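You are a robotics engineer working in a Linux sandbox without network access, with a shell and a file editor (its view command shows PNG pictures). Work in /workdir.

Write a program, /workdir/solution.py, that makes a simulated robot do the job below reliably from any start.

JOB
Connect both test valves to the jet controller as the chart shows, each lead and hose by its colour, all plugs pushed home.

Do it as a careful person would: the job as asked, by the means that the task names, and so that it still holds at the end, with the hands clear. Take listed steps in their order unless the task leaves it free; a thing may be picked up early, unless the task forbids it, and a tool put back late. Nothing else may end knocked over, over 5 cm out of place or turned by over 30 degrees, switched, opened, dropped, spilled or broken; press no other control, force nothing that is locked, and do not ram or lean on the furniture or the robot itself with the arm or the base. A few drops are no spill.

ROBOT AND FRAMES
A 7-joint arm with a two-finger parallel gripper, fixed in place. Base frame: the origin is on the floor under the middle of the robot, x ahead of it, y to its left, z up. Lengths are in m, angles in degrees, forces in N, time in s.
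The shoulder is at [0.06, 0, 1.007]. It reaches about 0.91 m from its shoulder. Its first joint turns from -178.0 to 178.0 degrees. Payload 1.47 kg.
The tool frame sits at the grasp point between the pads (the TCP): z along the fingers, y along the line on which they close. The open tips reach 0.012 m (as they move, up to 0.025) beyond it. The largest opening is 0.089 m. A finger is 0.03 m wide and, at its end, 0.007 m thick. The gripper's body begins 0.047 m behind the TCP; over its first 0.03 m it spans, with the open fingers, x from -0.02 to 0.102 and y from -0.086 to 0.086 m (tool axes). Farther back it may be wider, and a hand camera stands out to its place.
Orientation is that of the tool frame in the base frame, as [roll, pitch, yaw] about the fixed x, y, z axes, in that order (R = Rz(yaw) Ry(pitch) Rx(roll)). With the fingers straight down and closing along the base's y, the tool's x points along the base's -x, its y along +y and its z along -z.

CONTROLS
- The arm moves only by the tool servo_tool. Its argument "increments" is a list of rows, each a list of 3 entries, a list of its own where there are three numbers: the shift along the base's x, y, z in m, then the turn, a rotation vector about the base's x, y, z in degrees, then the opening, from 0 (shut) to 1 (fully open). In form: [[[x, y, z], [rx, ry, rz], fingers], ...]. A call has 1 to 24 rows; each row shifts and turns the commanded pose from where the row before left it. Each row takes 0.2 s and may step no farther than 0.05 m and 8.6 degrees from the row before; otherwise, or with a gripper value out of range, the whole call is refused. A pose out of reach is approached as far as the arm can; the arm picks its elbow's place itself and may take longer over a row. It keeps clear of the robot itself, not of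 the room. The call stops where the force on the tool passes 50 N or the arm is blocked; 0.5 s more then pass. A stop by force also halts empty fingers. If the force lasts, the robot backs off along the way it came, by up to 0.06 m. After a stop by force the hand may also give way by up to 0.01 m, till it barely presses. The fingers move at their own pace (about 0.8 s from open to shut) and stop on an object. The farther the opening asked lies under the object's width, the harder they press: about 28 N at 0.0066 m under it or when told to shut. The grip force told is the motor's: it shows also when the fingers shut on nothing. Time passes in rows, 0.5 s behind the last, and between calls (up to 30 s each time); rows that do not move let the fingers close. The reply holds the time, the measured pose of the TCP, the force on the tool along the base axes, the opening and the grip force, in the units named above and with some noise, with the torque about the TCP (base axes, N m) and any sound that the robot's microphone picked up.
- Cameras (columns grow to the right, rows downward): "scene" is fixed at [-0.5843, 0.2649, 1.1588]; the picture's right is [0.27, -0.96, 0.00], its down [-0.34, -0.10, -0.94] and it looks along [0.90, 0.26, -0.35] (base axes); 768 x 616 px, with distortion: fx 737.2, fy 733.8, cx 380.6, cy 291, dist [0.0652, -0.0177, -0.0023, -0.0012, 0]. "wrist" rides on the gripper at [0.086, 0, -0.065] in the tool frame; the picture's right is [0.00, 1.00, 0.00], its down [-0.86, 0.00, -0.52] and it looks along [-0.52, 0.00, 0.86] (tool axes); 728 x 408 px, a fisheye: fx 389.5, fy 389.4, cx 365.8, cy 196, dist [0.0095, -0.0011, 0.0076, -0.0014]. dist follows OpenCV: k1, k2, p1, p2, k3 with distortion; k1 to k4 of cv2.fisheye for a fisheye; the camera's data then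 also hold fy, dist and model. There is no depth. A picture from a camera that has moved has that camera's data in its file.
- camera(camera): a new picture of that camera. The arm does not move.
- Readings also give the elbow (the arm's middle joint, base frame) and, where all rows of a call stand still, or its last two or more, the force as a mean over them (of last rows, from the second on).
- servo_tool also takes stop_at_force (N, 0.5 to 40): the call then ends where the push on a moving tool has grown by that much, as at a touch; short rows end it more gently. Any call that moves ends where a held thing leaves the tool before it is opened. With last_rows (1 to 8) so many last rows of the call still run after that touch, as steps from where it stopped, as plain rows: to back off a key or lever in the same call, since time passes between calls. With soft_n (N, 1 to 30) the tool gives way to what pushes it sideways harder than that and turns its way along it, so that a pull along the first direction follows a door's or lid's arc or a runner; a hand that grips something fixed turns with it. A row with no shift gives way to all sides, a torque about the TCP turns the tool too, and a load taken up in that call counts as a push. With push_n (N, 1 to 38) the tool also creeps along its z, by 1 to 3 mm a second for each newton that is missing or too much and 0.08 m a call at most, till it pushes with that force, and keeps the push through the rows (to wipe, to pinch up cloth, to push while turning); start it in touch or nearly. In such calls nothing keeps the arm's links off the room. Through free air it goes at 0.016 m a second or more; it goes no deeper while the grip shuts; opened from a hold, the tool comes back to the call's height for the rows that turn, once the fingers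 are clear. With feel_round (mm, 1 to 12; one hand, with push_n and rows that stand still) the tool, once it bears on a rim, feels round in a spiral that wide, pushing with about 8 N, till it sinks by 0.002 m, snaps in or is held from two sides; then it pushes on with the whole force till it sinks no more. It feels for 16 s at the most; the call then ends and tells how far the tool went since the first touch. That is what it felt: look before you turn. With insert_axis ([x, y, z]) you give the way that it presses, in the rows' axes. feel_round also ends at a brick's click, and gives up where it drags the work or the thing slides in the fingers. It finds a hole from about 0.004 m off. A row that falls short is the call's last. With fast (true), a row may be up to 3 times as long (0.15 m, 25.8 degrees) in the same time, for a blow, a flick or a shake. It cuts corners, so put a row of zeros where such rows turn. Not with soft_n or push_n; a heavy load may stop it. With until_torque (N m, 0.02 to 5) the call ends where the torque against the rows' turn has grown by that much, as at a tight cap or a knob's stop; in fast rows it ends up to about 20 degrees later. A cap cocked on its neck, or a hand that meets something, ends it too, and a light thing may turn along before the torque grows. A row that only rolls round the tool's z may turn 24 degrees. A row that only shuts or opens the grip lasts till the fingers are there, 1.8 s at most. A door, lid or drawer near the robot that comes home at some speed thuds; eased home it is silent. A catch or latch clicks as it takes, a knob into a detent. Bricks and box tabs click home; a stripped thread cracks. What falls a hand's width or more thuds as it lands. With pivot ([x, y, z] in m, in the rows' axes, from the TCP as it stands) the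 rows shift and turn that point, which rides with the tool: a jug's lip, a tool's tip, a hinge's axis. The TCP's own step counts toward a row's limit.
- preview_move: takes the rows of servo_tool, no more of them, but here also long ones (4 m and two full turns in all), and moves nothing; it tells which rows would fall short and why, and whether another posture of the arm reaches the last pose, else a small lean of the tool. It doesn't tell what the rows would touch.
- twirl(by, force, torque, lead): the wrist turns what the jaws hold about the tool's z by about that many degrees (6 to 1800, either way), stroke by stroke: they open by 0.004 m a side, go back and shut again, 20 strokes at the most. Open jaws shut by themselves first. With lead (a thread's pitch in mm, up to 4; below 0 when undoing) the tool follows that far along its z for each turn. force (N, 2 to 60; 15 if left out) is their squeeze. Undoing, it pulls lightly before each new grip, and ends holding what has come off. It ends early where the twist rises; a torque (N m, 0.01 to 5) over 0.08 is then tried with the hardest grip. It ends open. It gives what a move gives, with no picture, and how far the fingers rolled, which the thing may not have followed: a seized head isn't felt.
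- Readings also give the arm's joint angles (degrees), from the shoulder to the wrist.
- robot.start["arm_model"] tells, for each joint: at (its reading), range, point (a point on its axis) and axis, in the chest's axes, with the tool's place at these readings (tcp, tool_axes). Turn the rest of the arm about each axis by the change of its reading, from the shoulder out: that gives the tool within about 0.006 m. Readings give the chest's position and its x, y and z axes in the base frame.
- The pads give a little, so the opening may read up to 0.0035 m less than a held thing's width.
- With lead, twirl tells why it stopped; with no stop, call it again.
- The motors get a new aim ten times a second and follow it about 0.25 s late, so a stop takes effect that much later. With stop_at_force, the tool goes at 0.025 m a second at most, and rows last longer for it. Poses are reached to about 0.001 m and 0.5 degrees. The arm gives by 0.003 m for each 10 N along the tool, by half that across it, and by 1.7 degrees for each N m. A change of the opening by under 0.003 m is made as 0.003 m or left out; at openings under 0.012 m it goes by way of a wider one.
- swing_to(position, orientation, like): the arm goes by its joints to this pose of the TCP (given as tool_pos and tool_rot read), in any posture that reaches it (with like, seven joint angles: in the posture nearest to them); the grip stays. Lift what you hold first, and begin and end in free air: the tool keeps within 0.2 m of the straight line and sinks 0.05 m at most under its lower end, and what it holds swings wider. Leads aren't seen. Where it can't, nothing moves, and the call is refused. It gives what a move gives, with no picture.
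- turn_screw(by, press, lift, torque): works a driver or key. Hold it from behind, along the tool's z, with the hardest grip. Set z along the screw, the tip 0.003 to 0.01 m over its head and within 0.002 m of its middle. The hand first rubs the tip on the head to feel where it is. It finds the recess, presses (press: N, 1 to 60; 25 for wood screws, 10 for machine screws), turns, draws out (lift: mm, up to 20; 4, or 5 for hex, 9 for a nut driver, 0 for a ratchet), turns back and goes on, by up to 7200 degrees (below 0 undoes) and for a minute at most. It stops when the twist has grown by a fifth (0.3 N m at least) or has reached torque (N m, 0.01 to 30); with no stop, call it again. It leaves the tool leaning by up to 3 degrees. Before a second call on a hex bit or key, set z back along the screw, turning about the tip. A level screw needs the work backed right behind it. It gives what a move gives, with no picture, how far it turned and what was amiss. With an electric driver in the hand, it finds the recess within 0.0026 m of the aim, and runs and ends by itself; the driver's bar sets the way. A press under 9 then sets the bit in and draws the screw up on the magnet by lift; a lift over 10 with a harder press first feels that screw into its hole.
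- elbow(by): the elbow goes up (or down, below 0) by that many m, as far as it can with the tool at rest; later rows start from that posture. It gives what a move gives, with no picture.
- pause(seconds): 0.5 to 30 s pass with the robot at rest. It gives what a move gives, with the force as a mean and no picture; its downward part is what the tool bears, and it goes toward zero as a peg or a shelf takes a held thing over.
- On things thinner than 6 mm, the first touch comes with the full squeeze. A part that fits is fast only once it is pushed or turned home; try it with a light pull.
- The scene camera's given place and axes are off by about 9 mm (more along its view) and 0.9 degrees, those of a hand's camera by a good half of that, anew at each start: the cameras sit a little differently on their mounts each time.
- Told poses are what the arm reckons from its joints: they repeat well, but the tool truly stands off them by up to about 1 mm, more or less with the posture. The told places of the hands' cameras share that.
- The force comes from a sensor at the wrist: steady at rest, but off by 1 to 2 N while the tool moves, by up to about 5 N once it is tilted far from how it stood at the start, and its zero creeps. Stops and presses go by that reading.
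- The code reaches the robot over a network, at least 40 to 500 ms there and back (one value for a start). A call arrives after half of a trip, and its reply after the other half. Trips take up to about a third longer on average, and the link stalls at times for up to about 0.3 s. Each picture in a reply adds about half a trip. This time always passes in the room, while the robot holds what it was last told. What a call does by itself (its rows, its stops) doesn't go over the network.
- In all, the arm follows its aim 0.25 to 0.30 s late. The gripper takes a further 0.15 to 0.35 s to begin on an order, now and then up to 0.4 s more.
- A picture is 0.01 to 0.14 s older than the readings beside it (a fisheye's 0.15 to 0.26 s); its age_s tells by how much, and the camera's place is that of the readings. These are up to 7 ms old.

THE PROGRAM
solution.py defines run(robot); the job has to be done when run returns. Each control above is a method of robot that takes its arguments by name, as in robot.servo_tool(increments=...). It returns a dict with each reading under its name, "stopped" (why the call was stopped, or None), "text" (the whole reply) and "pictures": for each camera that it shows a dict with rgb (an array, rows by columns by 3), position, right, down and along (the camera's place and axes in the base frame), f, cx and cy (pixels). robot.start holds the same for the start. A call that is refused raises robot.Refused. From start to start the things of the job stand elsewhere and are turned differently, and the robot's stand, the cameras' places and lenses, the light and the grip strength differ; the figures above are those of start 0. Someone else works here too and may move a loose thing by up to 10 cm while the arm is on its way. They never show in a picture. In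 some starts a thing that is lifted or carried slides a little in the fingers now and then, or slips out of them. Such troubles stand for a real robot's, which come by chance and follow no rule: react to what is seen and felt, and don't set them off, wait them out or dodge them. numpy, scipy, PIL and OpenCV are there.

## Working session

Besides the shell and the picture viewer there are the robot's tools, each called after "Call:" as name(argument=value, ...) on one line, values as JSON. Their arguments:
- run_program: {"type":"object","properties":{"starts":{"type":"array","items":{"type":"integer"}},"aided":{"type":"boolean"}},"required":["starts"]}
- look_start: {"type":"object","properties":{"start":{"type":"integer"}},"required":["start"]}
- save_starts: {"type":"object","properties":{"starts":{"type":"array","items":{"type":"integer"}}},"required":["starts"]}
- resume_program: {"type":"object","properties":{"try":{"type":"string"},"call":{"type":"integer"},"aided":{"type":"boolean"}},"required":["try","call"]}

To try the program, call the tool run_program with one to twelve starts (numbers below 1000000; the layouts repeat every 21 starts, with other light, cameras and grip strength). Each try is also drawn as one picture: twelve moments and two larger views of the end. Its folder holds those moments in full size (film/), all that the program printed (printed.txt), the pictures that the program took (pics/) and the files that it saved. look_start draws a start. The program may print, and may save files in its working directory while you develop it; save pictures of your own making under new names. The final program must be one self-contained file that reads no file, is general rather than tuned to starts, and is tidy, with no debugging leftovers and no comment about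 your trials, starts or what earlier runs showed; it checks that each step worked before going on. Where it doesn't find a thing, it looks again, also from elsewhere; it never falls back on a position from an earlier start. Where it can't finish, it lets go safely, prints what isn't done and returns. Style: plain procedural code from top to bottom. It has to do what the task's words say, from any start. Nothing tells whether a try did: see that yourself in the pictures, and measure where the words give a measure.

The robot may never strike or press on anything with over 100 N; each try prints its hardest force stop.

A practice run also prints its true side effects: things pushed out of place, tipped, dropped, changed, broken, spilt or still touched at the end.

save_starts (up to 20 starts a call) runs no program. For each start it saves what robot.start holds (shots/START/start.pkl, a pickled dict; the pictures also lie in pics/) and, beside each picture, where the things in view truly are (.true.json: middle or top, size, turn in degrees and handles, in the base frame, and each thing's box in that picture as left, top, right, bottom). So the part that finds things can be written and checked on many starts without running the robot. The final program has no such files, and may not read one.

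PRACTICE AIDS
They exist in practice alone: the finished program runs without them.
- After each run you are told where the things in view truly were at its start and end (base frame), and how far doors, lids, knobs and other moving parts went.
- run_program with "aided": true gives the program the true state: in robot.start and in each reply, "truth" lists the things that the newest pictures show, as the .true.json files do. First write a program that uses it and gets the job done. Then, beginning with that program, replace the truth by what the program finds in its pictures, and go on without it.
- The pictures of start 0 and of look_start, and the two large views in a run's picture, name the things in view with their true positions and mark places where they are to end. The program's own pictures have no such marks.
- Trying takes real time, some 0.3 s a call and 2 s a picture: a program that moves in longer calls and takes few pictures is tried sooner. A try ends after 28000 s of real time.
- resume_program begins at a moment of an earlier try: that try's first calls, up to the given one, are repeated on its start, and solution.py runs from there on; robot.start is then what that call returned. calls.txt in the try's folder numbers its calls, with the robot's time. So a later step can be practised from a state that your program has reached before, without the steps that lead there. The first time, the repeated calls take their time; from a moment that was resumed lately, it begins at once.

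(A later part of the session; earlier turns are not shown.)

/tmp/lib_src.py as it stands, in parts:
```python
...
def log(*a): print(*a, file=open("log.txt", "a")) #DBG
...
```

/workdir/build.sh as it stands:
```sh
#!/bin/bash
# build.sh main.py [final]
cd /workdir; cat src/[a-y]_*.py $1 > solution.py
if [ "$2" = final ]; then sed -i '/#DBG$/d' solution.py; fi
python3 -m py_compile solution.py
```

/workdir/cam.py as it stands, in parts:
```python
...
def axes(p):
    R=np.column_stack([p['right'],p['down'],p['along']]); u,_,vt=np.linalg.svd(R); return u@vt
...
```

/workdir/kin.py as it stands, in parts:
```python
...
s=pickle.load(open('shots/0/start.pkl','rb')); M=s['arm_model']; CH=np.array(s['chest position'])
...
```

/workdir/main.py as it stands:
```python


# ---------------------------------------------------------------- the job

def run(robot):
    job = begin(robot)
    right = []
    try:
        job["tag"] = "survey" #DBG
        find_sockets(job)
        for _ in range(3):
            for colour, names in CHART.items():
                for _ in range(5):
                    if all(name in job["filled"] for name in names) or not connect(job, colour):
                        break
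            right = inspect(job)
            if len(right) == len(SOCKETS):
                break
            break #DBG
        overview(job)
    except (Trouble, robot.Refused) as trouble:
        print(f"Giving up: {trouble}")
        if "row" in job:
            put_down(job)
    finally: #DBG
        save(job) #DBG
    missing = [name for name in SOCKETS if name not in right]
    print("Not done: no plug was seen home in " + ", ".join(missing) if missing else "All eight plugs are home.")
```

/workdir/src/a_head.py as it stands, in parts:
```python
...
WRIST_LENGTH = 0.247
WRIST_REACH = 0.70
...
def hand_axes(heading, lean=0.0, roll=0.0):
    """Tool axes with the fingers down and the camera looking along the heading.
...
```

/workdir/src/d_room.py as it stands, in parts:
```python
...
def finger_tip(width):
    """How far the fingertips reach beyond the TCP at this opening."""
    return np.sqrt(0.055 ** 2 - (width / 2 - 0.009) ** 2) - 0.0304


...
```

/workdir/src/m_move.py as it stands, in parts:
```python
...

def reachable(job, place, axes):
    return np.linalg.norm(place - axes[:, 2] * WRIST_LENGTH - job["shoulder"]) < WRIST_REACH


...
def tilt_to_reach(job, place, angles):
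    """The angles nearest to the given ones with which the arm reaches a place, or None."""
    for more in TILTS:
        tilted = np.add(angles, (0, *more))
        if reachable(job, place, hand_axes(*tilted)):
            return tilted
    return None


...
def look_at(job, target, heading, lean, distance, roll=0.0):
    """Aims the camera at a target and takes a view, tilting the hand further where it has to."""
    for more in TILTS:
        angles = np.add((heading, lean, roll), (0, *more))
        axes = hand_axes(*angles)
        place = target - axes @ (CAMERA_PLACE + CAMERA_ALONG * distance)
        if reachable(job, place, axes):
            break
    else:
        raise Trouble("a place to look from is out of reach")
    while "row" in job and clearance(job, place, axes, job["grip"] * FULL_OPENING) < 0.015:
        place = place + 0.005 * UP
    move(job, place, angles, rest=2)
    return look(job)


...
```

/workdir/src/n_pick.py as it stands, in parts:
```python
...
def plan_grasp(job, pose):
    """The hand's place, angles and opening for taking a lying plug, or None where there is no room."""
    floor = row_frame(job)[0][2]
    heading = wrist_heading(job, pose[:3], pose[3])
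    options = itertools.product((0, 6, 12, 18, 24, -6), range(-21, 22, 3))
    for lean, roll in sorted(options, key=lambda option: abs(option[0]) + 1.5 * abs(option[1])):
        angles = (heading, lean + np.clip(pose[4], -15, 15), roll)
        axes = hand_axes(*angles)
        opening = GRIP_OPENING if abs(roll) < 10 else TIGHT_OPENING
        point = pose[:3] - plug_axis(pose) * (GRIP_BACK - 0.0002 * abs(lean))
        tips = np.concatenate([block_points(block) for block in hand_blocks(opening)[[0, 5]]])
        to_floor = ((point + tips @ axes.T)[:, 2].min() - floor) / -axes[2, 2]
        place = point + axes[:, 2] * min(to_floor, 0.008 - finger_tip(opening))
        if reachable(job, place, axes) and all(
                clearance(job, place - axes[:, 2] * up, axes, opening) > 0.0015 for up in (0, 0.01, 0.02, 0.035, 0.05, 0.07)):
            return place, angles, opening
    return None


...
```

```bash
cd /workdir && cat > ed.py <<'E'
def sub(f,a,b):
    f='/workdir/'+f; s=open(f).read(); assert s.count(a)==1,(f,a,s.count(a)); open(f,'w').write(s.replace(a,b))
E
python3 - <<'E'
from ed import sub
sub('src/m_move.py','''def reachable(job, place, axes):
    return np.linalg.norm(place - axes[:, 2] * WRIST_LENGTH - job["shoulder"]) < WRIST_REACH
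''','''def reachable(job, place, axes, spare=0.0):
    return np.linalg.norm(place - axes[:, 2] * WRIST_LENGTH - job["shoulder"]) < WRIST_REACH - spare
''')
sub('src/m_move.py','if reachable(job, place, hand_axes(*tilted)):','if reachable(job, place, hand_axes(*tilted), 0.025):')
sub('src/m_move.py','''        if reachable(job, place, axes):
            break
    else:''','''        if reachable(job, place, axes, 0.01):
            break
    else:''')
sub('src/n_pick.py','''    options = itertools.product((0, 6, 12, 18, 24, -6), range(-21, 22, 3))
    for lean, roll in sorted(options, key=lambda option: abs(option[0]) + 1.5 * abs(option[1])):
''','''    tilts = sorted(itertools.product((0, 6, 12, 18, 24, -6), range(-18, 19, 3)),
                   key=lambda tilt: abs(tilt[0]) + 1.5 * abs(tilt[1]))
    for room, (lean, roll) in itertools.product((0.004, 0.001), tilts):
''')
sub('src/n_pick.py','''opening) > 0.0015 for up in (0, 0.01, 0.02, 0.035, 0.05, 0.07)):''','''opening) > room for up in (0, 0.01, 0.02, 0.035, 0.05)):''')
E
./build.sh main.py && python3 mock.py 0 1 3 7 9 2>&1 | sed 's/np.float64//g' | cut -c1-220
```

```text
All eight plugs are home.
0 time 372 pics 46 clear ((0.0026), 235) bad 0 []
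    [([181.0, 24.0, 12.0], (1.3))] 1
All eight plugs are home.
1 time 424 pics 48 clear ((0.0055), 235) bad 0 []
    [([176.0, 0.0, 18.0], (4.1))] 0
All eight plugs are home.
3 time 448 pics 50 clear ((0.0049), 47) bad 0 []
    [([170.0, 0.0, 15.0], (4.9))] 1
All eight plugs are home.
7 time 421 pics 48 clear ((0.0056), 235) bad 34 [(296, [-0.08, 0.57, 0.88], [104.0, 27.0, -0.0, 96.0, -0.0, 57.0, 194.0], (0.0)), (303, [-0.08, 0.58, 0.78], [103.0, 37.0, 0.0, 96.0, -0.0, 47.0, 193.0], (0.0)), (309, [-0.
    [([182.0, 0.0, 15.0], (4.9))] 0
All eight plugs are home.
9 time 419 pics 48 clear ((0.0043), 234) bad 34 [(295, [-0.08, 0.57, 0.88], [104.0, 27.0, -0.0, 96.0, -0.0, 57.0, 194.0], (0.0)), (302, [-0.08, 0.58, 0.78], [103.0, 37.0, 0.0, 96.0, -0.0, 47.0, 193.0], (0.0)), (307, [-0.
    [([179.0, 6.0, 9.0], (4.8))] 0
```

```bash
cd /workdir && python3 - <<'E'
from ed import sub
sub('src/n_pick.py','''        if reachable(job, place, axes) and all(
''','''        if to_floor + finger_tip(opening) > 0.002 and reachable(job, place, axes) and all(
''')
E
./build.sh main.py && python3 mock.py 0 1 3 7 9 2>&1 | sed 's/np.float64//g' | cut -c1-120
```

```text
All eight plugs are home.
0 time 420 pics 48 clear ((0.0024), 233) bad 0 []
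    [([181.0, 0.0, 18.0], (4.1))] 0
All eight plugs are home.
1 time 424 pics 48 clear ((0.0055), 235) bad 0 []
    [([176.0, 0.0, 18.0], (4.1))] 0
All eight plugs are home.
3 time 448 pics 50 clear ((0.0049), 47) bad 0 []
    [([170.0, 0.0, 15.0], (4.9))] 1
All eight plugs are home.
7 time 421 pics 48 clear ((0.0056), 235) bad 34 [(296, [-0.08, 0.57, 0.88], [104.0, 27.0, -0.0, 96.0, -0.0, 57.0, 194.0]
    [([182.0, 0.0, 15.0], (4.9))] 0
All eight plugs are home.
9 time 419 pics 48 clear ((0.0043), 234) bad 34 [(295, [-0.08, 0.57, 0.88], [104.0, 27.0, -0.0, 96.0, -0.0, 57.0, 194.0]
    [([179.0, 6.0, 9.0], (4.8))] 0
```

Call:
run_program(starts=[0,3,6,7], aided=true)

```text
start 0: the program ran to its end; ended at 491 s after 346 calls; force stops 0; side effects: none; picture: runs/014_start0/film.png
truly, at the start (base frame, m): blue air hose middle [0.123, 0.517, 0.743]; blue hose plug middle [-0.125, 0.514, 0.747], turned 90.0 degrees; blue hose plug middle [0.371, 0.534, 0.747], turned 97.0 degrees; black trigger lead middle [0.239, 0.401, 0.743]; black plug middle [0.011, 0.377, 0.747], turned 96.0 degrees; black plug middle [0.469, 0.422, 0.747], turned 96.0 degrees; green air hose middle [0.323, 0.494, 0.743]; green hose plug middle [0.111, 0.493, 0.747], turned 88.0 degrees; green hose plug middle [0.536, 0.496, 0.747], turned -90.0 degrees; yellow trigger lead middle [0.261, 0.548, 0.743]; yellow plug middle [0.067, 0.544, 0.747], turned 91.0 degrees; yellow plug middle [0.455, 0.547, 0.747], turned 91.0 degrees
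truly, at the end (base frame, m): blue air hose middle [0.169, 0.45, 0.761]; blue hose plug middle [0.276, 0.573, 0.785], turned 3.0 degrees; blue hose plug middle [0.067, 0.573, 0.785], turned 169.0 degrees; black trigger lead middle [0.333, 0.461, 0.762]; black plug middle [0.433, 0.573, 0.785], turned -10.0 degrees; black plug middle [0.224, 0.573, 0.785], turned -178.0 degrees; green air hose middle [0.399, 0.466, 0.761]; green hose plug middle [0.477, 0.573, 0.785], turned 10.0 degrees; green hose plug middle [0.322, 0.573, 0.785], turned -179.0 degrees; yellow trigger lead middle [0.106, 0.478, 0.763]; yellow plug middle [0.178, 0.573, 0.785], turned 180.0 degrees; yellow plug middle [0.023, 0.573, 0.785], turned -180.0 degrees
yellow to TRIG 1: the plug slid in the fingers
All eight plugs are home.

start 3: the program ran to its end; ended at 444 s after 279 calls; force stops 0; side effects: none; picture: runs/014_start3/film.png
truly, at the start (base frame, m): blue air hose middle [0.234, 0.393, 0.743]; blue hose plug middle [-0.013, 0.403, 0.747], turned 88.0 degrees; blue hose plug middle [0.482, 0.38, 0.747], turned 88.0 degrees; black trigger lead middle [0.343, 0.488, 0.743]; black plug middle [0.117, 0.452, 0.747], turned 96.0 degrees; black plug middle [0.57, 0.523, 0.747], turned 96.0 degrees; green air hose middle [0.19, 0.501, 0.744]; green hose plug middle [-0.018, 0.541, 0.747], turned -100.0 degrees; green hose plug middle [0.394, 0.444, 0.747], turned 70.0 degrees; yellow trigger lead middle [0.296, 0.512, 0.744]; yellow plug middle [0.128, 0.601, 0.747], turned 48.0 degrees; yellow plug middle [0.484, 0.466, 0.747], turned -100.0 degrees
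truly, at the end (base frame, m): blue air hose middle [0.173, 0.45, 0.76]; blue hose plug middle [0.276, 0.573, 0.785], turned 21.0 degrees; blue hose plug middle [0.067, 0.573, 0.785], turned 168.0 degrees; black trigger lead middle [0.305, 0.462, 0.752]; black plug middle [0.433, 0.573, 0.785], turned 2.0 degrees; black plug middle [0.132, 0.542, 0.747], turned -151.0 degrees; green air hose middle [0.392, 0.454, 0.754]; green hose plug middle [0.477, 0.573, 0.785], turned 179.0 degrees; green hose plug middle [0.246, 0.529, 0.747], turned -142.0 degrees; yellow trigger lead middle [0.098, 0.475, 0.764]; yellow plug middle [0.023, 0.573, 0.785], turned -1.0 degrees; yellow plug middle [0.178, 0.573, 0.785], turned -29.0 degrees
Not done: no plug was seen home in TRIG 2, AIR 2

start 6: the program ran to its end; ended at 425 s after 293 calls; force stops 0; side effects: none; picture: runs/014_start6/film.png
truly, at the start (base frame, m): blue air hose middle [0.275, 0.386, 0.743]; blue hose plug middle [0.027, 0.392, 0.747], turned 89.0 degrees; blue hose plug middle [0.523, 0.378, 0.747], turned 88.0 degrees; black trigger lead middle [0.233, 0.464, 0.743]; black plug middle [0.004, 0.479, 0.747], turned 86.0 degrees; black plug middle [0.463, 0.447, 0.747], turned 86.0 degrees; green air hose middle [0.344, 0.484, 0.743]; green hose plug middle [0.132, 0.492, 0.747], turned 88.0 degrees; green hose plug middle [0.556, 0.474, 0.747], turned -93.0 degrees; yellow trigger lead middle [0.312, 0.539, 0.743]; yellow plug middle [0.118, 0.535, 0.747], turned 91.0 degrees; yellow plug middle [0.506, 0.54, 0.747], turned 92.0 degrees
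truly, at the end (base frame, m): blue air hose middle [0.275, 0.451, 0.761]; blue hose plug middle [0.376, 0.573, 0.785], turned -2.0 degrees; blue hose plug middle [0.167, 0.573, 0.785], turned 175.0 degrees; black trigger lead middle [0.432, 0.461, 0.762]; black plug middle [0.533, 0.573, 0.785], turned 2.0 degrees; black plug middle [0.324, 0.573, 0.785], turned 180.0 degrees; green air hose middle [0.496, 0.466, 0.761]; green hose plug middle [0.577, 0.573, 0.785], turned 1.0 degrees; green hose plug middle [0.422, 0.573, 0.785], turned -172.0 degrees; yellow trigger lead middle [0.199, 0.476, 0.763]; yellow plug middle [0.278, 0.573, 0.785], turned 179.0 degrees; yellow plug middle [0.123, 0.573, 0.785], turned 179.0 degrees
Not done: no plug was seen home in VALVE B TRIG

start 7: the program ran to its end; ended at 492 s after 318 calls; force stops 0; side effects: none; picture: runs/014_start7/film.png
truly, at the start (base frame, m): blue air hose middle [0.12, 0.448, 0.743]; blue hose plug middle [-0.128, 0.438, 0.747], turned 92.0 degrees; blue hose plug middle [0.368, 0.455, 0.747], turned 92.0 degrees; black trigger lead middle [0.266, 0.496, 0.743]; black plug middle [0.036, 0.488, 0.747], turned 92.0 degrees; black plug middle [0.496, 0.501, 0.747], turned 92.0 degrees; green air hose middle [0.235, 0.564, 0.743]; green hose plug middle [0.024, 0.546, 0.747], turned 95.0 degrees; green hose plug middle [0.447, 0.579, 0.747], turned -86.0 degrees; yellow trigger lead middle [0.133, 0.594, 0.743]; yellow plug middle [-0.061, 0.586, 0.747], turned 92.0 degrees; yellow plug middle [0.327, 0.599, 0.747], turned 93.0 degrees
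truly, at the end (base frame, m): blue air hose middle [0.065, 0.53, 0.772]; blue hose plug middle [-0.037, 0.657, 0.845], turned 121.0 degrees; blue hose plug middle [0.176, 0.623, 0.785], turned 179.0 degrees; black trigger lead middle [0.228, 0.511, 0.76]; black plug middle [0.124, 0.623, 0.785], turned 0.0 degrees; black plug middle [0.333, 0.623, 0.785], turned -166.0 degrees; green air hose middle [0.254, 0.49, 0.754]; green hose plug middle [0.377, 0.623, 0.785], turned 3.0 degrees; green hose plug middle [0.056, 0.47, 0.747], turned -102.0 degrees; yellow trigger lead middle [-0.021, 0.498, 0.753]; yellow plug middle [0.078, 0.623, 0.785], turned 180.0 degrees; yellow plug middle [-0.198, 0.488, 0.747], turned -107.0 degrees
Not done: no plug was seen home in VALVE A TRIG, VALVE A AIR, AIR 2
```

```bash
cd /workdir && cat > ev.sh <<'E'
#!/bin/bash
# events of a run with the time
awk '/^  /{t=$1; next} /^PIC/{p=$2; next} {print t" p"p" "$0}' runs/$1/log.txt | sed 's/np.float64//g; s/array//g; s/  */ /g' | cut -c1-${2:-190}
E
chmod +x ev.sh; ./ev.sh 014_start3 | grep -v " plan "
```

```text
29.6 p7 adjust [ 4.7 -0.9 -5.2] [-0.15 -0.41 -0.21] 89.96 [0.2502 0.5844 0.7869 0.2498 0.5847 0.7866 0.2497 0.585 0.7864] rms 0.3 [4, 3, 7, 3, 7, 5, 3]
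31.9 p7 CONNECT green VALVE B AIR
35.1 p8 FOUND green [(0.87, [0.156, -0.147, 0.007], 339), (0.83, [-0.278, -0.044, 0.007], 168)]
41.5 p10 measured green 0.98 [-0.0299, 0.543, 0.7475, 168.75, 1.25] ('err(al,ac,z)', [0.1, 0.4, 0.3], 'yaw', -1.2, 'tilt', 90, 1.2)
47.5 p10 grasp [169. 0. 15.] depth 3.8
49.2 p10 held [-0.0205 0.0206 0.0837]
69.4 p11 in hand -0.4 3.0 [-20.5 20.6 0.1] ([-19.5, 0.0, 23.0], 90)
74.2 p11 touch 5.4
75.9 p11 pressed 8.9
86.3 p11 HOME VALVE B AIR snap 3.7
91.8 p11 CONNECT green AIR 2
94.8 p12 FOUND green [(0.8, [-0.108, -0.011, 0.007], 146)]
100.6 p14 measured green 0.99 [0.1414, 0.576, 0.7494, 145.25, 3.5] ('err(al,ac,z)', [-0.0, -0.3, 1.7], 'yaw', -1.8, 'tilt', 90, 3.5)
105.3 p15 FOUND green [(0.78, [-0.107, -0.01, 0.007], 145)]
109.6 p16 FOUND green [(0.73, [-0.109, -0.01, 0.007], 147)]
109.6 p16 CONNECT black VALVE B TRIG
112.5 p17 FOUND black [(0.89, [-0.145, -0.135, 0.007], 184), (0.79, [0.332, -0.063, 0.007], 5), (0.48, [0.608, 0.008, 0.007], 66), (0.38, [0.604, -0.072, 0.007], 80)]
119.5 p19 measured black 0.84 [0.1036, 0.4509, 0.749, 184.75, 7.5] ('err(al,ac,z)', [0.6, 0.1, 0.4], 'yaw', -1.2, 'tilt', 90, 7.5)
125.5 p19 grasp [185. 0. 0.] depth 7.5
127.2 p19 held [-0.0202 0.0171 -0.2 ]
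149.3 p20 in hand -0.5 4.2 [-20.2 17.1 -0.2] ([-19.5, 0.7, 19.2], 90)
152.1 p20 touch 8.0
158.7 p20 HOME VALVE B TRIG snap 3.8
164.2 p20 CONNECT black TRIG 2
166.9 p21 FOUND black [(0.8, [-0.19, -0.025, 0.007], 156), (0.54, [0.609, 0.008, 0.007], 66), (0.5, [0.083, -0.117, 0.007], 172), (0.41, [0.605, -0.072, 0.007], 80)]
173.2 p23 measured black 0.85 [0.0582, 0.5626, 0.7478, 155.5, 3.0] ('err(al,ac,z)', [1.0, -0.2, 0.2], 'yaw', -1.5, 'tilt', 90, 3.0)
178.8 p25 measured black 0.51 [0.3324, 0.467, 0.749, 172.5, 1.5] ('err(al,ac,z)', [73.9, 118.2, -36.3], 'yaw', -86.5, 'tilt', 90, 1.5)
183.9 p26 FOUND black [(0.69, [-0.137, -0.251, 0.007], 184), (0.66, [-0.192, -0.027, 0.007], 160), (0.49, [0.123, -0.12, 0.007], 360), (0.43, [0.048, -0.115, 0.007], 358)]
195.9 p29 FOUND black [(0.72, [-0.188, -0.025, 0.007], 154)]
195.9 p29 CONNECT yellow TRIG 1
198.8 p30 FOUND yellow [(0.78, [0.232, -0.125, 0.007], 6), (0.59, [-0.132, 0.026, 0.007], 137)]
204.4 p32 measured yellow 0.51 [0.1179, 0.6119, 0.7481, 137.5, -0.75] ('err(al,ac,z)', [0.0, 0.3, 1.3], 'yaw', -3.5, 'tilt', 90, -0.7)
215.5 p34 measured yellow 0.98 [0.4825, 0.4611, 0.7467, 7.25, 2.0] ('err(al,ac,z)', [1.5, -0.6, -0.7], 'yaw', -0.8, 'tilt', 90, 2.0)
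221.6 p34 grasp [367. 0. 0.] depth 7.1
223.1 p34 held [-0.0212 0.0175 -0.2989]
259.6 p35 in hand 0.2 2.7 [-21.2 17.5 -0.3] ([-19.8, 0.4, 19.0], 92)
262.3 p35 touch 8.0
271.2 p35 HOME TRIG 1 snap 4.2
276.5 p35 CONNECT yellow VALVE A TRIG
279.0 p36 FOUND yellow [(0.69, [-0.378, -0.061, 0.007], 149)]
285.2 p38 measured yellow 0.97 [-0.1301, 0.525, 0.7475, 150.25, 0.0] ('err(al,ac,z)', [1.1, -0.6, 0.5], 'yaw', -0.8, 'tilt', 90, 0.0)
291.6 p38 grasp [150. 0. 0.] depth 7.6
293.2 p38 held [-0.0207 0.017 0.2003]
299.8 p39 in hand 0.4 3.4 [-20.7 17. 0.2] ([-19.2, 0.4, 19.0], 90)
302.8 p39 touch 6.0
304.6 p39 pressed 10.2
312.5 p39 HOME VALVE A TRIG snap 4.2
318.5 p39 CONNECT blue AIR 1
321.5 p40 FOUND blue [(0.86, [0.244, -0.207, 0.007], -4), (0.83, [-0.275, -0.182, 0.007], 174)]
328.2 p42 measured blue 0.98 [-0.0272, 0.4034, 0.7474, 175.5, -1.0] ('err(al,ac,z)', [0.3, -0.4, 0.7], 'yaw', -0.5, 'tilt', 90, -1.0)
333.6 p42 grasp [176. 0. 0.] depth 7.7
335.3 p42 held [-0.0205 0.0169 0.1 ]
358.7 p43 in hand -0.5 4.1 [-20.5 16.9 0.1] ([-19.7, 0.6, 18.8], 92)
362.4 p43 touch 2.8
364.2 p43 pressed 5.4
366.0 p43 pressed 9.2
376.9 p43 HOME AIR 1 snap 4.1
382.3 p43 CONNECT blue VALVE A AIR
384.9 p44 FOUND blue [(0.84, [-0.393, -0.204, 0.007], 184)]
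393.2 p46 measured blue 0.97 [-0.1433, 0.381, 0.7485, 185.25, 3.25] ('err(al,ac,z)', [0.4, -0.2, 0.8], 'yaw', 0.2, 'tilt', 90, 3.2)
399.5 p46 grasp [185. 0. 0.] depth 7.7
401.1 p46 held [-0.022 0.0169 -0.1 ]
411.2 p47 in hand 1.9 2.3 [-22. 16.9 -0.1] ([-21.8, 0.4, 18.5], 90)
414.1 p47 touch 3.0
415.9 p47 pressed 8.1
426.8 p47 HOME VALVE A AIR snap 4.5
433.9 p48 gap VALVE A TRIG 0.83 0 0.1 4.4
433.9 p48 gap VALVE A AIR 0.75 0 -0.5 5.8
436.4 p49 gap TRIG 1 0.87 0 0.0 3.4
436.4 p49 gap TRIG 2 0.08 13 3.2 4.4
438.5 p50 gap AIR 1 0.78 1 0.2 4.7
438.5 p50 gap AIR 2 0.08 -2 3.8 3.8
440.7 p51 gap VALVE B TRIG 0.44 2 0.8 2.1
440.7 p51 gap VALVE B AIR 0.9 0 -0.3 4.7
```

View /workdir/runs/014_start3/film.png

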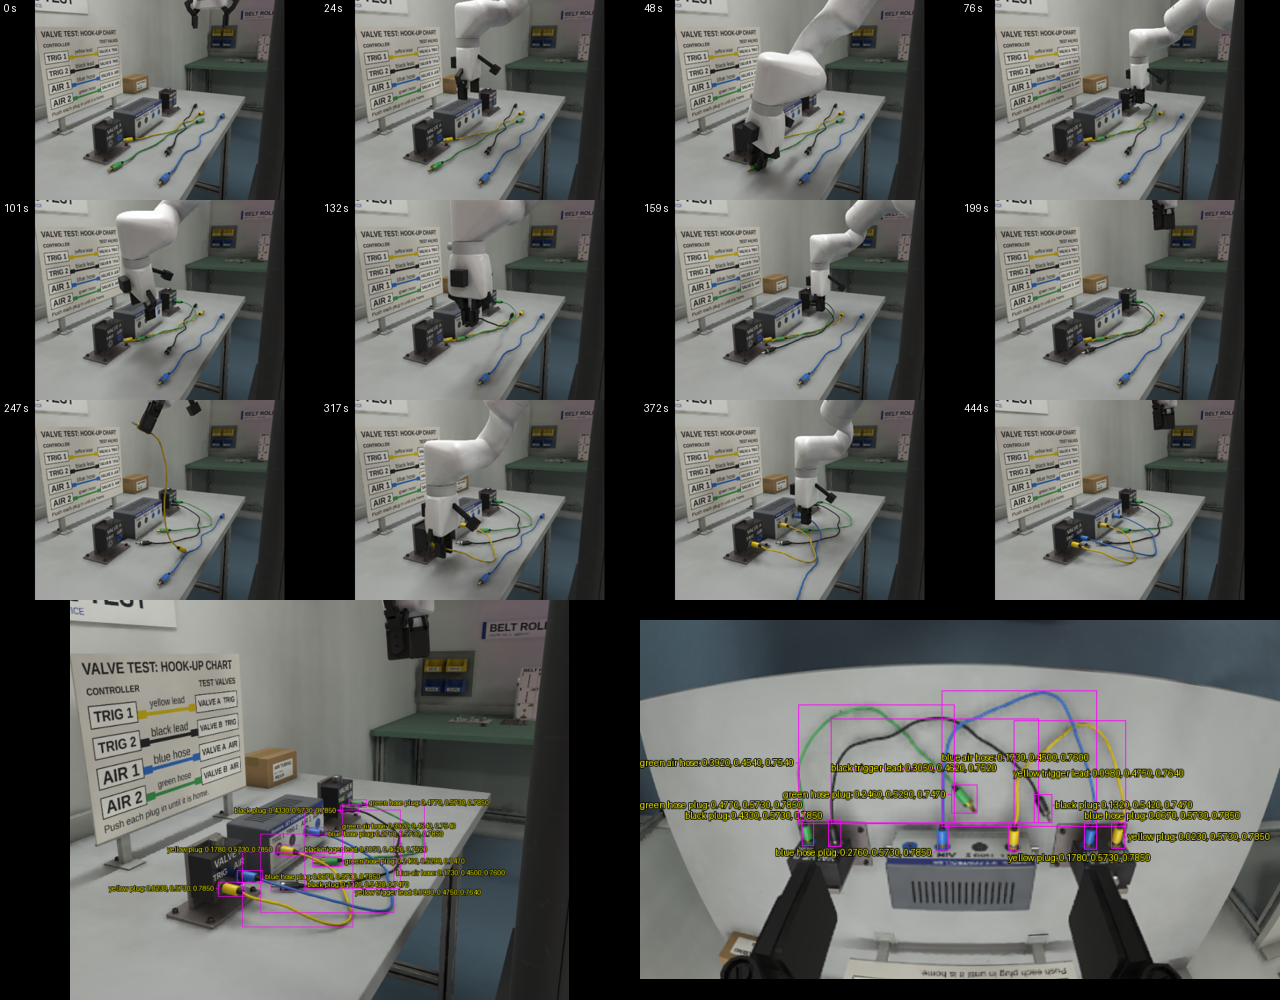

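```bash
cd /workdir && ./ev.sh 014_start7 150 | grep -v " plan \| held \|pressed\|measured"; for r in 0 6; do echo; ./ev.sh 014_start$r 130 | grep  "FOUND\|in hand\|touch\|felt\|HOME\|gap\|SNAG\|TROUB"; done
```

```text
28.4 p7 adjust [-3.3 -4.2 11. ] [-0.08 -0.23 -0.38] 90.03 [0.1503 0.6342 0.7843 0.1502 0.6344 0.7842 0.15 0.6344 0.7842] rms 0.4 [4, 3, 7, 3, 7, 5, 2]
30.5 p7 CONNECT green VALVE B AIR
33.6 p8 FOUND green [(0.85, [-0.138, -0.089, 0.007], 181), (0.81, [0.31, -0.054, 0.007], 4)]
45.6 p10 grasp [184. 0. 0.] depth 5.9
64.7 p11 in hand -4.5 2.1 [-21.7 18.7 0. ] ([-22.0, 0.1, 17.7], 90)
69.1 p11 touch 2.5
85.7 p11 felt 10.0
94.5 p11 HOME VALVE B AIR snap 4.6
99.5 p11 CONNECT green AIR 2
102.4 p12 FOUND green [(0.83, [-0.104, -0.16, 0.007], 171)]
113.5 p14 grasp [171. 0. 0.] depth -4.8
117.6 p15 FOUND green [(0.83, [-0.104, -0.16, 0.007], 170)]
121.8 p16 FOUND green [(0.76, [-0.104, -0.16, 0.007], 170)]
121.8 p16 CONNECT black VALVE B TRIG
124.5 p17 FOUND black [(0.81, [0.359, -0.135, 0.007], 0), (0.76, [-0.126, -0.147, 0.007], 176), (0.54, [-0.591, -0.058, 0.007], 292), (0.47, [0.605, -
136.2 p19 grasp [176. 0. 0.] depth -7.8
152.2 p21 grasp [362. 0. 0.] depth 6.1
187.6 p22 in hand -0.2 4.5 [-20.4 18.3 0.1] ([-20.1, -0.7, 18.0], 90)
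190.4 p22 touch 4.7
202.9 p22 HOME VALVE B TRIG snap 4.6
207.9 p22 CONNECT black TRIG 2
210.5 p23 FOUND black [(0.7, [-0.197, -0.064, 0.007], 157), (0.5, [-0.573, -0.039, 0.007], 342), (0.44, [0.605, -0.051, 0.007], 80)]
221.9 p25 grasp [159. 0. 0.] depth 6.0
230.2 p26 in hand -0.3 4.7 [-21.3 18.6 0.2] ([-21.9, 0.0, 18.5], 90)
233.0 p26 touch 6.2
242.4 p26 HOME TRIG 2 snap 4.3
249.6 p26 CONNECT yellow TRIG 1
252.1 p27 FOUND yellow [(0.75, [-0.223, -0.048, 0.007], 178), (0.73, [0.19, -0.036, 0.007], 1)]
264.2 p29 grasp [181. 0. 15.] depth 2.6
288.7 p30 in hand -0.9 1.8 [-21.2 21.9 0. ] ([-21.5, 0.2, 21.9], 90)
292.4 p30 touch 6.7
303.7 p30 HOME TRIG 1 snap 4.4
308.9 p30 CONNECT yellow VALVE A TRIG
311.4 p31 FOUND yellow [(0.76, [-0.36, -0.144, 0.007], 162)]
323.8 p33 grasp [162. 0. 0.] depth -80.6
327.0 p34 FOUND yellow [(0.93, [-0.36, -0.145, 0.007], 163)]
332.2 p35 FOUND yellow []
332.2 p35 CONNECT blue AIR 1
335.0 p36 FOUND blue [(0.88, [0.229, -0.18, 0.007], 5), (0.84, [-0.29, -0.196, 0.007], 179)]
346.9 p38 grasp [180. 0. 0.] depth -93.1
363.2 p40 grasp [366. 0. 0.] depth 5.6
400.1 p41 in hand -1.3 3.8 [-20.7 18.8 0.1] ([-21.1, -0.2, 17.3], 90)
402.9 p41 touch 3.4
415.0 p41 HOME AIR 1 snap 4.6
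420.0 p41 CONNECT blue VALVE A AIR
422.5 p42 FOUND blue [(0.81, [-0.293, -0.105, 0.007], 176)]
434.6 p44 grasp [177. 0. 0.] depth 6.0
444.2 p45 in hand -0.9 2.7 [-20.8 18.6 -0. ] ([-21.2, 0.4, 17.9], 90)
447.9 p45 touch -33.0
460.5 p45 felt 46.7
477.6 p46 gap VALVE A TRIG 0.0 -2 7.7 1.9
477.6 p46 gap VALVE A AIR -0.19 12 4.1 2.8
479.9 p47 gap VALVE A TRIG 0.0 -2 1.8 1.8
479.9 p47 gap VALVE A AIR 0.0 10 -0.6 2.4
482.5 p48 gap VALVE A TRIG 0.12 5 8.1 1.5
482.5 p48 gap VALVE A AIR 0.07 1 10.2 2.0
484.8 p49 gap TRIG 1 0.85 0 0.2 3.5
484.8 p49 gap TRIG 2 0.6 1 0.6 4.1
486.7 p50 gap AIR 1 0.79 1 -0.1 4.9
486.7 p50 gap AIR 2 0.01 -2 4.1 4.0
488.9 p51 gap VALVE B TRIG 0.47 1 1.0 1.8
488.9 p51 gap VALVE B AIR 0.82 0 -0.3 5.0

32.2 p8 FOUND green [(0.82, [-0.15, -0.091, 0.007], 176), (0.8, [0.298, -0.089, 0.007], 0)]
61.1 p11 in hand -4.4 2.5 [-20.9 21.9 -0.3] ([-20.1, -0.6, 22.1], 90)
63.6 p11 touch 3.4
71.0 p11 touch 6.6
80.0 p11 HOME VALVE B AIR snap 4.1
87.6 p12 FOUND green [(0.8, [-0.107, -0.071, 0.007], 155)]
106.9 p15 in hand -0.4 1.9 [-21.8 21.8 0. ] ([-22.5, -0.0, 22.1], 90)
109.3 p15 touch 3.8
121.9 p15 HOME AIR 2 snap 4.4
129.3 p16 FOUND black [(0.86, [-0.251, -0.208, 0.007], 184), (0.81, [0.231, -0.16, 0.007], 4), (0.54, [0.612, 0.013, 0.007], 64), 
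163.4 p19 in hand -0.3 4.9 [-20.5 18.1 -0.1] ([-19.9, -0.1, 17.8], 90)
166.5 p19 touch 7.9
172.8 p19 HOME VALVE B TRIG snap 3.4
180.2 p20 FOUND black [(0.86, [-0.148, -0.128, 0.007], 163), (0.51, [-0.604, -0.034, 0.007], 97), (0.5, [0.614, 0.01, 0.007], 59),
198.9 p23 in hand 0.1 4.7 [-21.1 18.1 0. ] ([-21.1, -0.2, 18.4], 90)
201.9 p23 touch 7.1
210.7 p23 HOME TRIG 2 snap 4.0
217.9 p24 FOUND yellow [(0.73, [-0.194, -0.039, 0.007], 176), (0.57, [0.219, -0.038, 0.007], -1)]
238.5 p26 SNAG [-1.5 -0.5 -0.1]
244.5 p27 in hand -7.9 3.5 [-22. 21.9 0.3] ([-22.0, -0.2, 22.5], 90)
244.5 p27 TROUBLE the plug slid in the fingers
256.4 p28 FOUND yellow [(0.75, [-0.06, -0.09, 0.007], 74), (0.69, [-0.015, -0.067, 0.007], -2)]
310.0 p31 in hand 0.4 4.0 [-21.4 17.7 0.1] ([-20.5, -0.4, 17.5], 90)
312.3 p31 touch 7.2
321.3 p31 HOME TRIG 1 snap 4.3
328.5 p32 FOUND yellow [(0.7, [-0.344, -0.083, 0.007], 157)]
346.8 p35 in hand 0.1 3.6 [-20.9 21.8 -0.1] ([-20.7, 0.5, 21.6], 90)
349.1 p35 touch 6.9
358.3 p35 HOME VALVE A TRIG snap 4.2
366.1 p36 FOUND blue [(0.8, [0.129, -0.051, 0.007], 10), (0.8, [-0.387, -0.064, 0.007], 169)]
398.9 p39 in hand -0.8 3.7 [-21.3 18. 0. ] ([-22.4, -0.5, 17.6], 90)
401.3 p39 touch 4.1
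412.5 p39 HOME AIR 1 snap 4.6
419.6 p40 FOUND blue [(0.79, [-0.402, -0.129, 0.007], 177)]
440.6 p43 in hand -1.1 2.1 [-21.5 18. -0.2] ([-22.3, 0.5, 17.4], 90)
443.8 p43 touch 4.0
452.8 p43 HOME VALVE A AIR snap 3.5
459.8 p44 gap VALVE A TRIG 0.88 0 -0.4 3.2
459.8 p44 gap VALVE A AIR 0.66 0 -0.5 4.5
461.7 p45 gap TRIG 1 0.88 0 0.3 2.8
461.7 p45 gap TRIG 2 0.6 1 0.9 3.8
463.5 p46 gap AIR 1 0.79 0 0.0 4.3
463.5 p46 gap AIR 2 0.93 0 -0.1 3.4
465.4 p47 gap VALVE B TRIG 0.44 2 1.9 2.3
480.7 p47 HOME VALVE B TRIG 4.3
485.7 p47 gap VALVE B AIR 0.91 1 0.1 5.1
487.9 p48 gap VALVE B TRIG 0.44 0 0.8 3.2

33.4 p8 FOUND green [(0.81, [0.218, -0.111, 0.007], -2), (0.79, [-0.229, -0.093, 0.007], 176)]
62.9 p11 in hand -3.5 3.2 [-21.5 20.6 0. ] ([-22.2, -0.3, 22.5], 89)
67.0 p11 touch 1.8
79.0 p11 felt 7.0
90.3 p11 HOME VALVE B AIR snap 4.5
97.9 p12 FOUND green [(0.81, [-0.128, -0.079, 0.007], 172)]
118.2 p15 in hand 1.2 1.3 [-21.4 18.3 -0.1] ([-22.2, 0.3, 17.9], 90)
120.6 p15 touch 4.3
129.6 p15 HOME AIR 2 snap 4.4
137.2 p16 FOUND black [(0.84, [-0.358, -0.106, 0.007], 175), (0.64, [0.125, -0.141, 0.007], -3), (0.5, [-0.573, -0.07, 0.007], 347
170.6 p19 in hand -0.5 3.2 [-21.4 18.4 -0. ] ([-21.0, 0.4, 18.7], 90)
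175.5 p19 touch 7.6
183.4 p19 HOME VALVE B TRIG snap 4.5
191.2 p20 FOUND black [(0.81, [-0.173, -0.053, 0.007], 140), (0.58, [-0.604, -0.035, 0.007], 100), (0.52, [-0.595, -0.103, 0.007],
209.1 p23 in hand -0.9 4.4 [-21. 18.5 0. ] ([-20.6, -0.3, 17.9], 90)
211.4 p23 touch 7.7
221.1 p23 HOME TRIG 2 snap 4.6
228.4 p24 FOUND yellow [(0.71, [-0.241, -0.052, 0.007], 190), (0.7, [0.169, -0.045, 0.007], 2)]
260.3 p27 in hand 0.4 3.2 [-21.1 22.2 -0. ] ([-20.5, 0.6, 22.8], 90)
262.9 p27 touch 5.3
272.8 p27 HOME TRIG 1 snap 4.1
280.0 p28 FOUND yellow [(0.74, [-0.368, -0.218, 0.007], 185)]
301.5 p31 in hand 0.2 3.3 [-21.4 18.4 -0. ] ([-20.3, -0.2, 18.5], 88)
306.0 p31 touch 7.6
312.3 p31 HOME VALVE A TRIG snap 3.8
319.9 p32 FOUND blue [(0.88, [0.186, -0.207, 0.007], -1), (0.82, [-0.331, -0.19, 0.007], 163)]
353.4 p35 in hand -0.7 2.9 [-21.1 18.3 0.1] ([-21.5, -0.3, 18.0], 90)
355.9 p35 touch 4.0
364.8 p35 HOME AIR 1 snap 4.1
372.0 p36 FOUND blue [(0.77, [-0.316, -0.076, 0.007], 146)]
392.2 p39 in hand -1.2 2.0 [-21.6 18.3 -0.1] ([-21.3, -0.2, 18.2], 90)
394.6 p39 touch 3.5
403.7 p39 HOME VALVE A AIR snap 3.9
411.2 p40 gap VALVE A TRIG 0.83 0 0.0 4.4
411.2 p40 gap VALVE A AIR 0.74 0 0.0 4.6
413.1 p41 gap TRIG 1 0.81 0 0.1 3.3
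413.1 p41 gap TRIG 2 0.56 1 0.5 2.7
414.9 p42 gap AIR 1 0.79 0 -0.6 4.6
414.9 p42 gap AIR 2 0.93 0 -0.5 3.5
417.1 p43 gap VALVE B TRIG 0.32 1 1.3 1.4
417.1 p43 gap VALVE B AIR 0.88 0 -0.5 4.5
419.4 p44 gap VALVE B TRIG 0.27 2 -2.1 1.3
421.8 p45 gap VALVE B TRIG 0.19 3 -2.5 1.4
```

View /workdir/runs/014_start7/film.png

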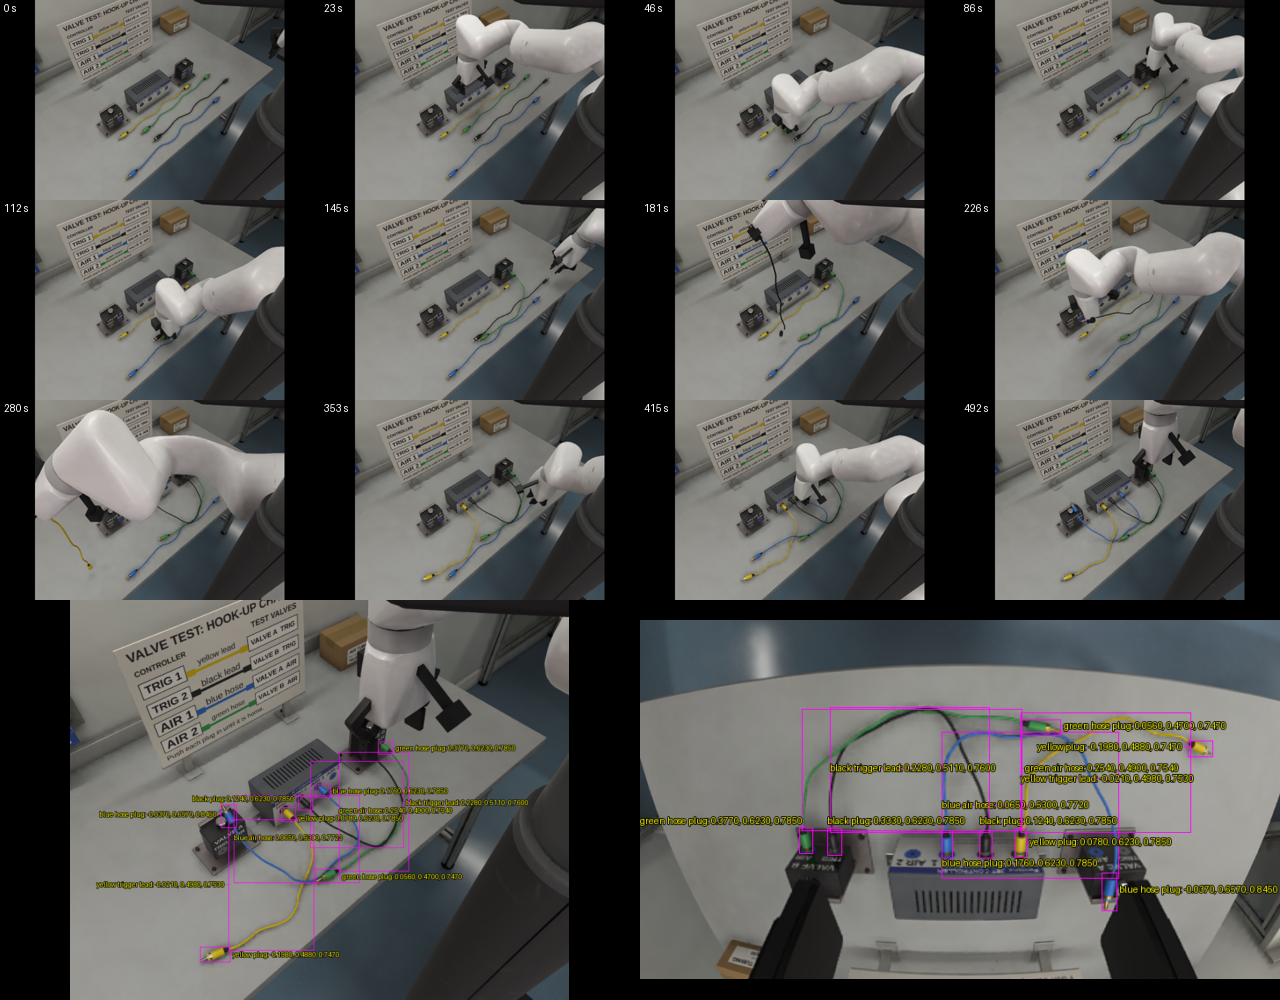

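```bash
cd /workdir && awk '$1+0>=314 && $1+0<=326 || $1+0>=436 && $1+0<=468' runs/014_start7/log.txt | grep "^  " | cut -c1-420; grep -n "" runs/014_start7/calls.txt | sed -n '196,204p' | cut -c1-400
```

```text
   315.0 [-0.1144, 0.4978, 0.9131] [169.0, -10.4, -32.5] [0.3, -0.4, 0.3] [0.07, 0.03, 0.0] 0.0883 0.0 [-66.0, -26.0, 173.1, 89.6, 4.9, 79.7, 139.3]  {'out of reach, approached as far as the arm can': "row 10 (row 10: the arm would meet the robot's body; short by 0.023 m and 4.0 degrees)"}
   316.4 [-0.1416, 0.4869, 0.897] [176.4, -11.2, -29.2] [-0.1, -0.3, 0.4] [0.04, -0.01, 0.01] 0.0883 0.1 [-59.5, -23.4, 172.4, 96.4, -1.0, 71.5, 143.1]  {'out of reach, approached as far as the arm can': "row 2 (row 2: the arm would meet the robot's body; short by 0.005 m and 1.0 degrees)"}
   318.4 [-0.1432, 0.4864, 0.8973] [176.5, -10.8, -29.2] [0.1, -0.3, 0.3] [0.05, 0.01, 0.0] 0.022 0.0 [-59.4, -23.1, 172.4, 96.9, -0.8, 70.9, 143.2]  {'out of reach, approached as far as the arm can': "row 1 (row 1: the arm would meet the robot's body; short by 0.008 m and 2.0 degrees)"}
   319.5 [-0.1519, 0.4861, 0.8745] [177.0, -8.6, -26.9] [-0.1, -0.2, 0.3] [0.03, -0.01, 0.0] 0.022 0.0 [-61.0, -23.4, 175.0, 100.4, -1.2, 64.9, 142.0]  {'out of reach, approached as far as the arm can': "row 2 (row 2: the arm would meet the robot's body; short by 0.011 m and 1.0 degrees)"}
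   320.4 [-0.1553, 0.4861, 0.8679] [177.1, -8.1, -26.5] [-0.2, -0.1, 0.2] [0.01, -0.04, 0.0] 0.022 0.1 [-60.6, -23.7, 175.0, 101.1, -0.9, 63.4, 141.7]  {'out of reach, approached as far as the arm can': "row 1 (row 1: the arm would meet the robot's body; short by 0.01 m and 1.0 degrees)"}
   321.2 [-0.1558, 0.486, 0.8656] [177.2, -7.9, -26.2] [0.0, -0.5, 0.3] [0.06, -0.01, 0.0] 0.022 0.0 [-60.6, -23.8, 174.9, 101.5, -0.8, 62.7, 141.4]  {'out of reach, approached as far as the arm can': "row 1 (row 1: the arm would meet the robot's body; short by 0.016 m and 2.0 degrees)"}
   322.5 [-0.1577, 0.4858, 0.8601] [177.4, -7.3, -25.7] [0.0, -0.3, 0.3] [0.05, 0.0, 0.01] 0.022 0.0 [-60.4, -23.9, 174.8, 102.4, -0.6, 61.2, 141.0]  {'out of reach, approached as far as the arm can': "row 3 (row 3: the arm would meet the robot's body; short by 0.004 m and 0.0 degrees)"}
   323.8 [-0.1593, 0.4856, 0.8554] [177.4, -7.4, -25.7] [0.0, -0.2, 0.4] [0.03, 0.0, 0.0] 0.022 0.0 [-60.1, -24.3, 174.7, 102.5, -0.5, 60.6, 141.1]  {'out of reach, approached as far as the arm can': "row 3 (row 3: the arm would meet the robot's body; short by 0.004 m and 0.0 degrees)"}
   324.6 [-0.1593, 0.4857, 0.8556] [177.4, -7.3, -25.7] [0.0, -0.3, 0.3] [0.05, 0.0, 0.01] 0.022 0.1 [-60.1, -24.3, 174.7, 102.5, -0.5, 60.6, 141.1]  {'out of reach, approached as far as the arm can': "row 1 (row 1: the arm would meet the robot's body; short by 0.017 m and 5.0 degrees)"}
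   325.5 [-0.1593, 0.4857, 0.8556] [177.4, -7.3, -25.7] [0.0, -0.3, 0.4] [0.04, 0.0, 0.0] 0.022 0.0 [-60.1, -24.3, 174.7, 102.5, -0.5, 60.6, 141.1]  {'out of reach, approached as far as the arm can': "row 1 (row 1: the arm would meet the robot's body; short by 0.017 m and 5.0 degrees)"}
   436.2 [-0.1224, 0.5283, 0.7648] [179.9, 0.0, -3.2] [-0.1, -0.3, 0.2] [0.02, -0.02, -0.01] 0.014 27.9 [89.3, 35.2, 21.6, 106.4, -18.5, 41.8, 124.5]  {'mean force': [-0.09, -0.23, 0.32]}
   437.5 [-0.1224, 0.5281, 0.8268] [-179.9, 0.1, -2.7] [-0.1, -0.1, 0.1] [0.01, -0.02, 0.0] 0.014 28.0 [87.5, 28.5, 24.2, 105.7, -15.0, 48.8, 121.7]  {}
   438.7 [-0.1223, 0.529, 0.8894] [-179.9, 0.2, -3.3] [-0.2, -0.3, -0.1] [0.04, -0.04, 0.0] 0.014 27.8 [86.4, 23.2, 25.8, 102.3, -11.7, 57.0, 120.0]  {}
   440.6 [-0.0779, 0.5498, 0.8833] [-180.0, -0.1, -46.2] [-0.3, -0.2, 0.3] [0.03, -0.03, 0.0] 0.0136 27.4 [88.8, 24.1, 17.6, 100.5, -8.5, 56.8, 155.9]  {}
   442.4 [-0.0415, 0.5655, 0.8794] [180.0, -0.1, -81.4] [-0.3, -0.1, 0.2] [0.02, -0.04, -0.01] 0.0136 28.0 [116.3, 26.0, -19.0, 98.7, 9.8, 57.1, 175.2]  {'out of reach, approached as far as the arm can': "row 6 (row 6: the arm would meet the robot's body; short by 0.008 m and 7.0 degrees)"}
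   443.3 [-0.0413, 0.5651, 0.8781] [179.9, -0.1, -81.9] [0.0, -0.3, 0.3] [0.04, -0.01, -0.01] 0.0136 27.1 [116.3, 26.0, -18.9, 98.7, 9.8, 56.9, 175.6]  {'out of reach, approached as far as the arm can': "row 1 (row 1: the arm would meet the robot's body; short by 0.019 m and 4.0 degrees)"}
   444.2 [-0.0403, 0.566, 0.8769] [179.9, -0.1, -81.9] [-0.1, -0.3, 0.2] [0.05, -0.02, 0.0] 0.0136 28.0 [116.1, 26.2, -18.9, 98.6, 9.9, 56.8, 175.5]  {'out of reach, approached as far as the arm can': "row 1 (row 1: the arm would meet the robot's body; short by 0.038 m and 4.0 degrees)"}
   445.3 [-0.0405, 0.5661, 0.8758] [179.9, -0.1, -81.9] [-0.4, -0.3, 0.1] [0.05, -0.05, 0.0] 0.0136 27.7 [116.1, 26.3, -18.8, 98.7, 9.9, 56.7, 175.5]  {'out of reach, approached as far as the arm can': "row 1 (row 1: the arm would meet the robot's body; short by 0.019 m and 2.0 degrees)"}
   446.1 [-0.0405, 0.5661, 0.876] [179.9, -0.1, -81.9] [-0.2, -0.4, 0.1] [0.06, -0.03, 0.0] 0.0136 28.1 [116.1, 26.3, -18.8, 98.7, 9.9, 56.7, 175.5]  {'out of reach, approached as far as the arm can': "row 1 (row 1: the arm would meet the robot's body; short by 0.02 m and 2.0 degrees)"}
   447.0 [-0.0405, 0.5661, 0.876] [179.9, -0.1, -81.9] [-0.2, -0.1, 0.2] [0.02, -0.03, 0.0] 0.0136 28.0 [116.1, 26.3, -18.8, 98.7, 9.9, 56.7, 175.5]  {'out of reach, approached as far as the arm can': "row 1 (row 1: the arm would meet the robot's body; short by 0.02 m and 2.0 degrees)"}
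   447.9 [-0.0414, 0.5666, 0.8746] [179.9, -0.1, -81.9] [-0.1, -0.4, 0.4] [0.07, -0.01, 0.0] 0.0136 28.0 [116.1, 26.6, -18.8, 98.5, 10.0, 56.7, 175.5]  {'out of reach, approached as far as the arm can': "row 1 (row 1: the arm would meet the robot's body; short by 0.003 m and 0.0 degrees)"}
   460.5 [-0.0409, 0.6463, 0.8751] [179.9, -0.1, -81.9] [-0.1, -0.3, 0.3] [0.04, -0.03, 0.0] 0.0136 27.9 [109.8, 42.8, -16.7, 72.2, 12.3, 66.8, 174.3]  {'mean force': [-0.15, -0.28, 0.33]}
   462.0 [-0.041, 0.6465, 0.8752] [179.9, -0.1, -81.9] [0.3, -0.2, 0.5] [0.02, 0.01, -0.01] 0.0224 0.6 [109.8, 42.9, -16.7, 72.1, 12.3, 66.9, 174.4]  {'mean force': [0.09, -0.31, 0.42]}
   463.2 [-0.0403, 0.6425, 0.8735] [179.7, 1.6, -83.7] [-1.4, 5.7, 12.7] [0.22, 0.21, -0.06] 0.0228 0.8 [110.7, 40.5, -17.1, 76.7, 12.7, 63.0, 175.6]  {'out of reach, approached as far as the arm can': "row 2 (row 2: the arm would meet the robot's body; short by 0.018 m and 1.0 degrees)"}
   464.0 [-0.0405, 0.6422, 0.8733] [179.6, 2.1, -83.7] [-1.7, 8.5, 17.0] [0.32, 0.3, -0.11] 0.0232 2.2 [110.8, 40.0, -17.1, 77.8, 12.8, 61.9, 175.5]  {'out of reach, approached as far as the arm can': "row 1 (row 1: the arm would meet the robot's body; short by 0.012 m and 1.0 degrees)"}
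   464.9 [-0.0405, 0.6421, 0.8732] [179.5, 2.4, -83.7] [-2.3, 9.5, 18.0] [0.37, 0.32, -0.13] 0.0232 2.2 [110.8, 39.8, -17.1, 78.2, 12.8, 61.5, 175.5]  {'out of reach, approached as far as the arm can': "row 1 (row 1: the arm would meet the robot's body; short by 0.016 m and 1.0 degrees)"}
   466.6 [-0.0368, 0.6397, 0.8734] [179.8, 2.0, -84.2] [1.2, 2.9, 20.7] [0.29, 0.16, -0.13] 0.014 27.4 [110.9, 39.5, -17.4, 78.7, 12.6, 61.6, 175.8]  {'mean force': [0.11, 4.72, 19.8]}
196:196 316.4 s servo_tool
197:197 316.7 s camera
198:198 318.4 s servo_tool
199:199 319.5 s servo_tool
200:200 320.4 s servo_tool
201:201 321.2 s servo_tool
202:202 322.5 s servo_tool
203:203 323.8 s servo_tool
204:204 324.6 s servo_tool
```

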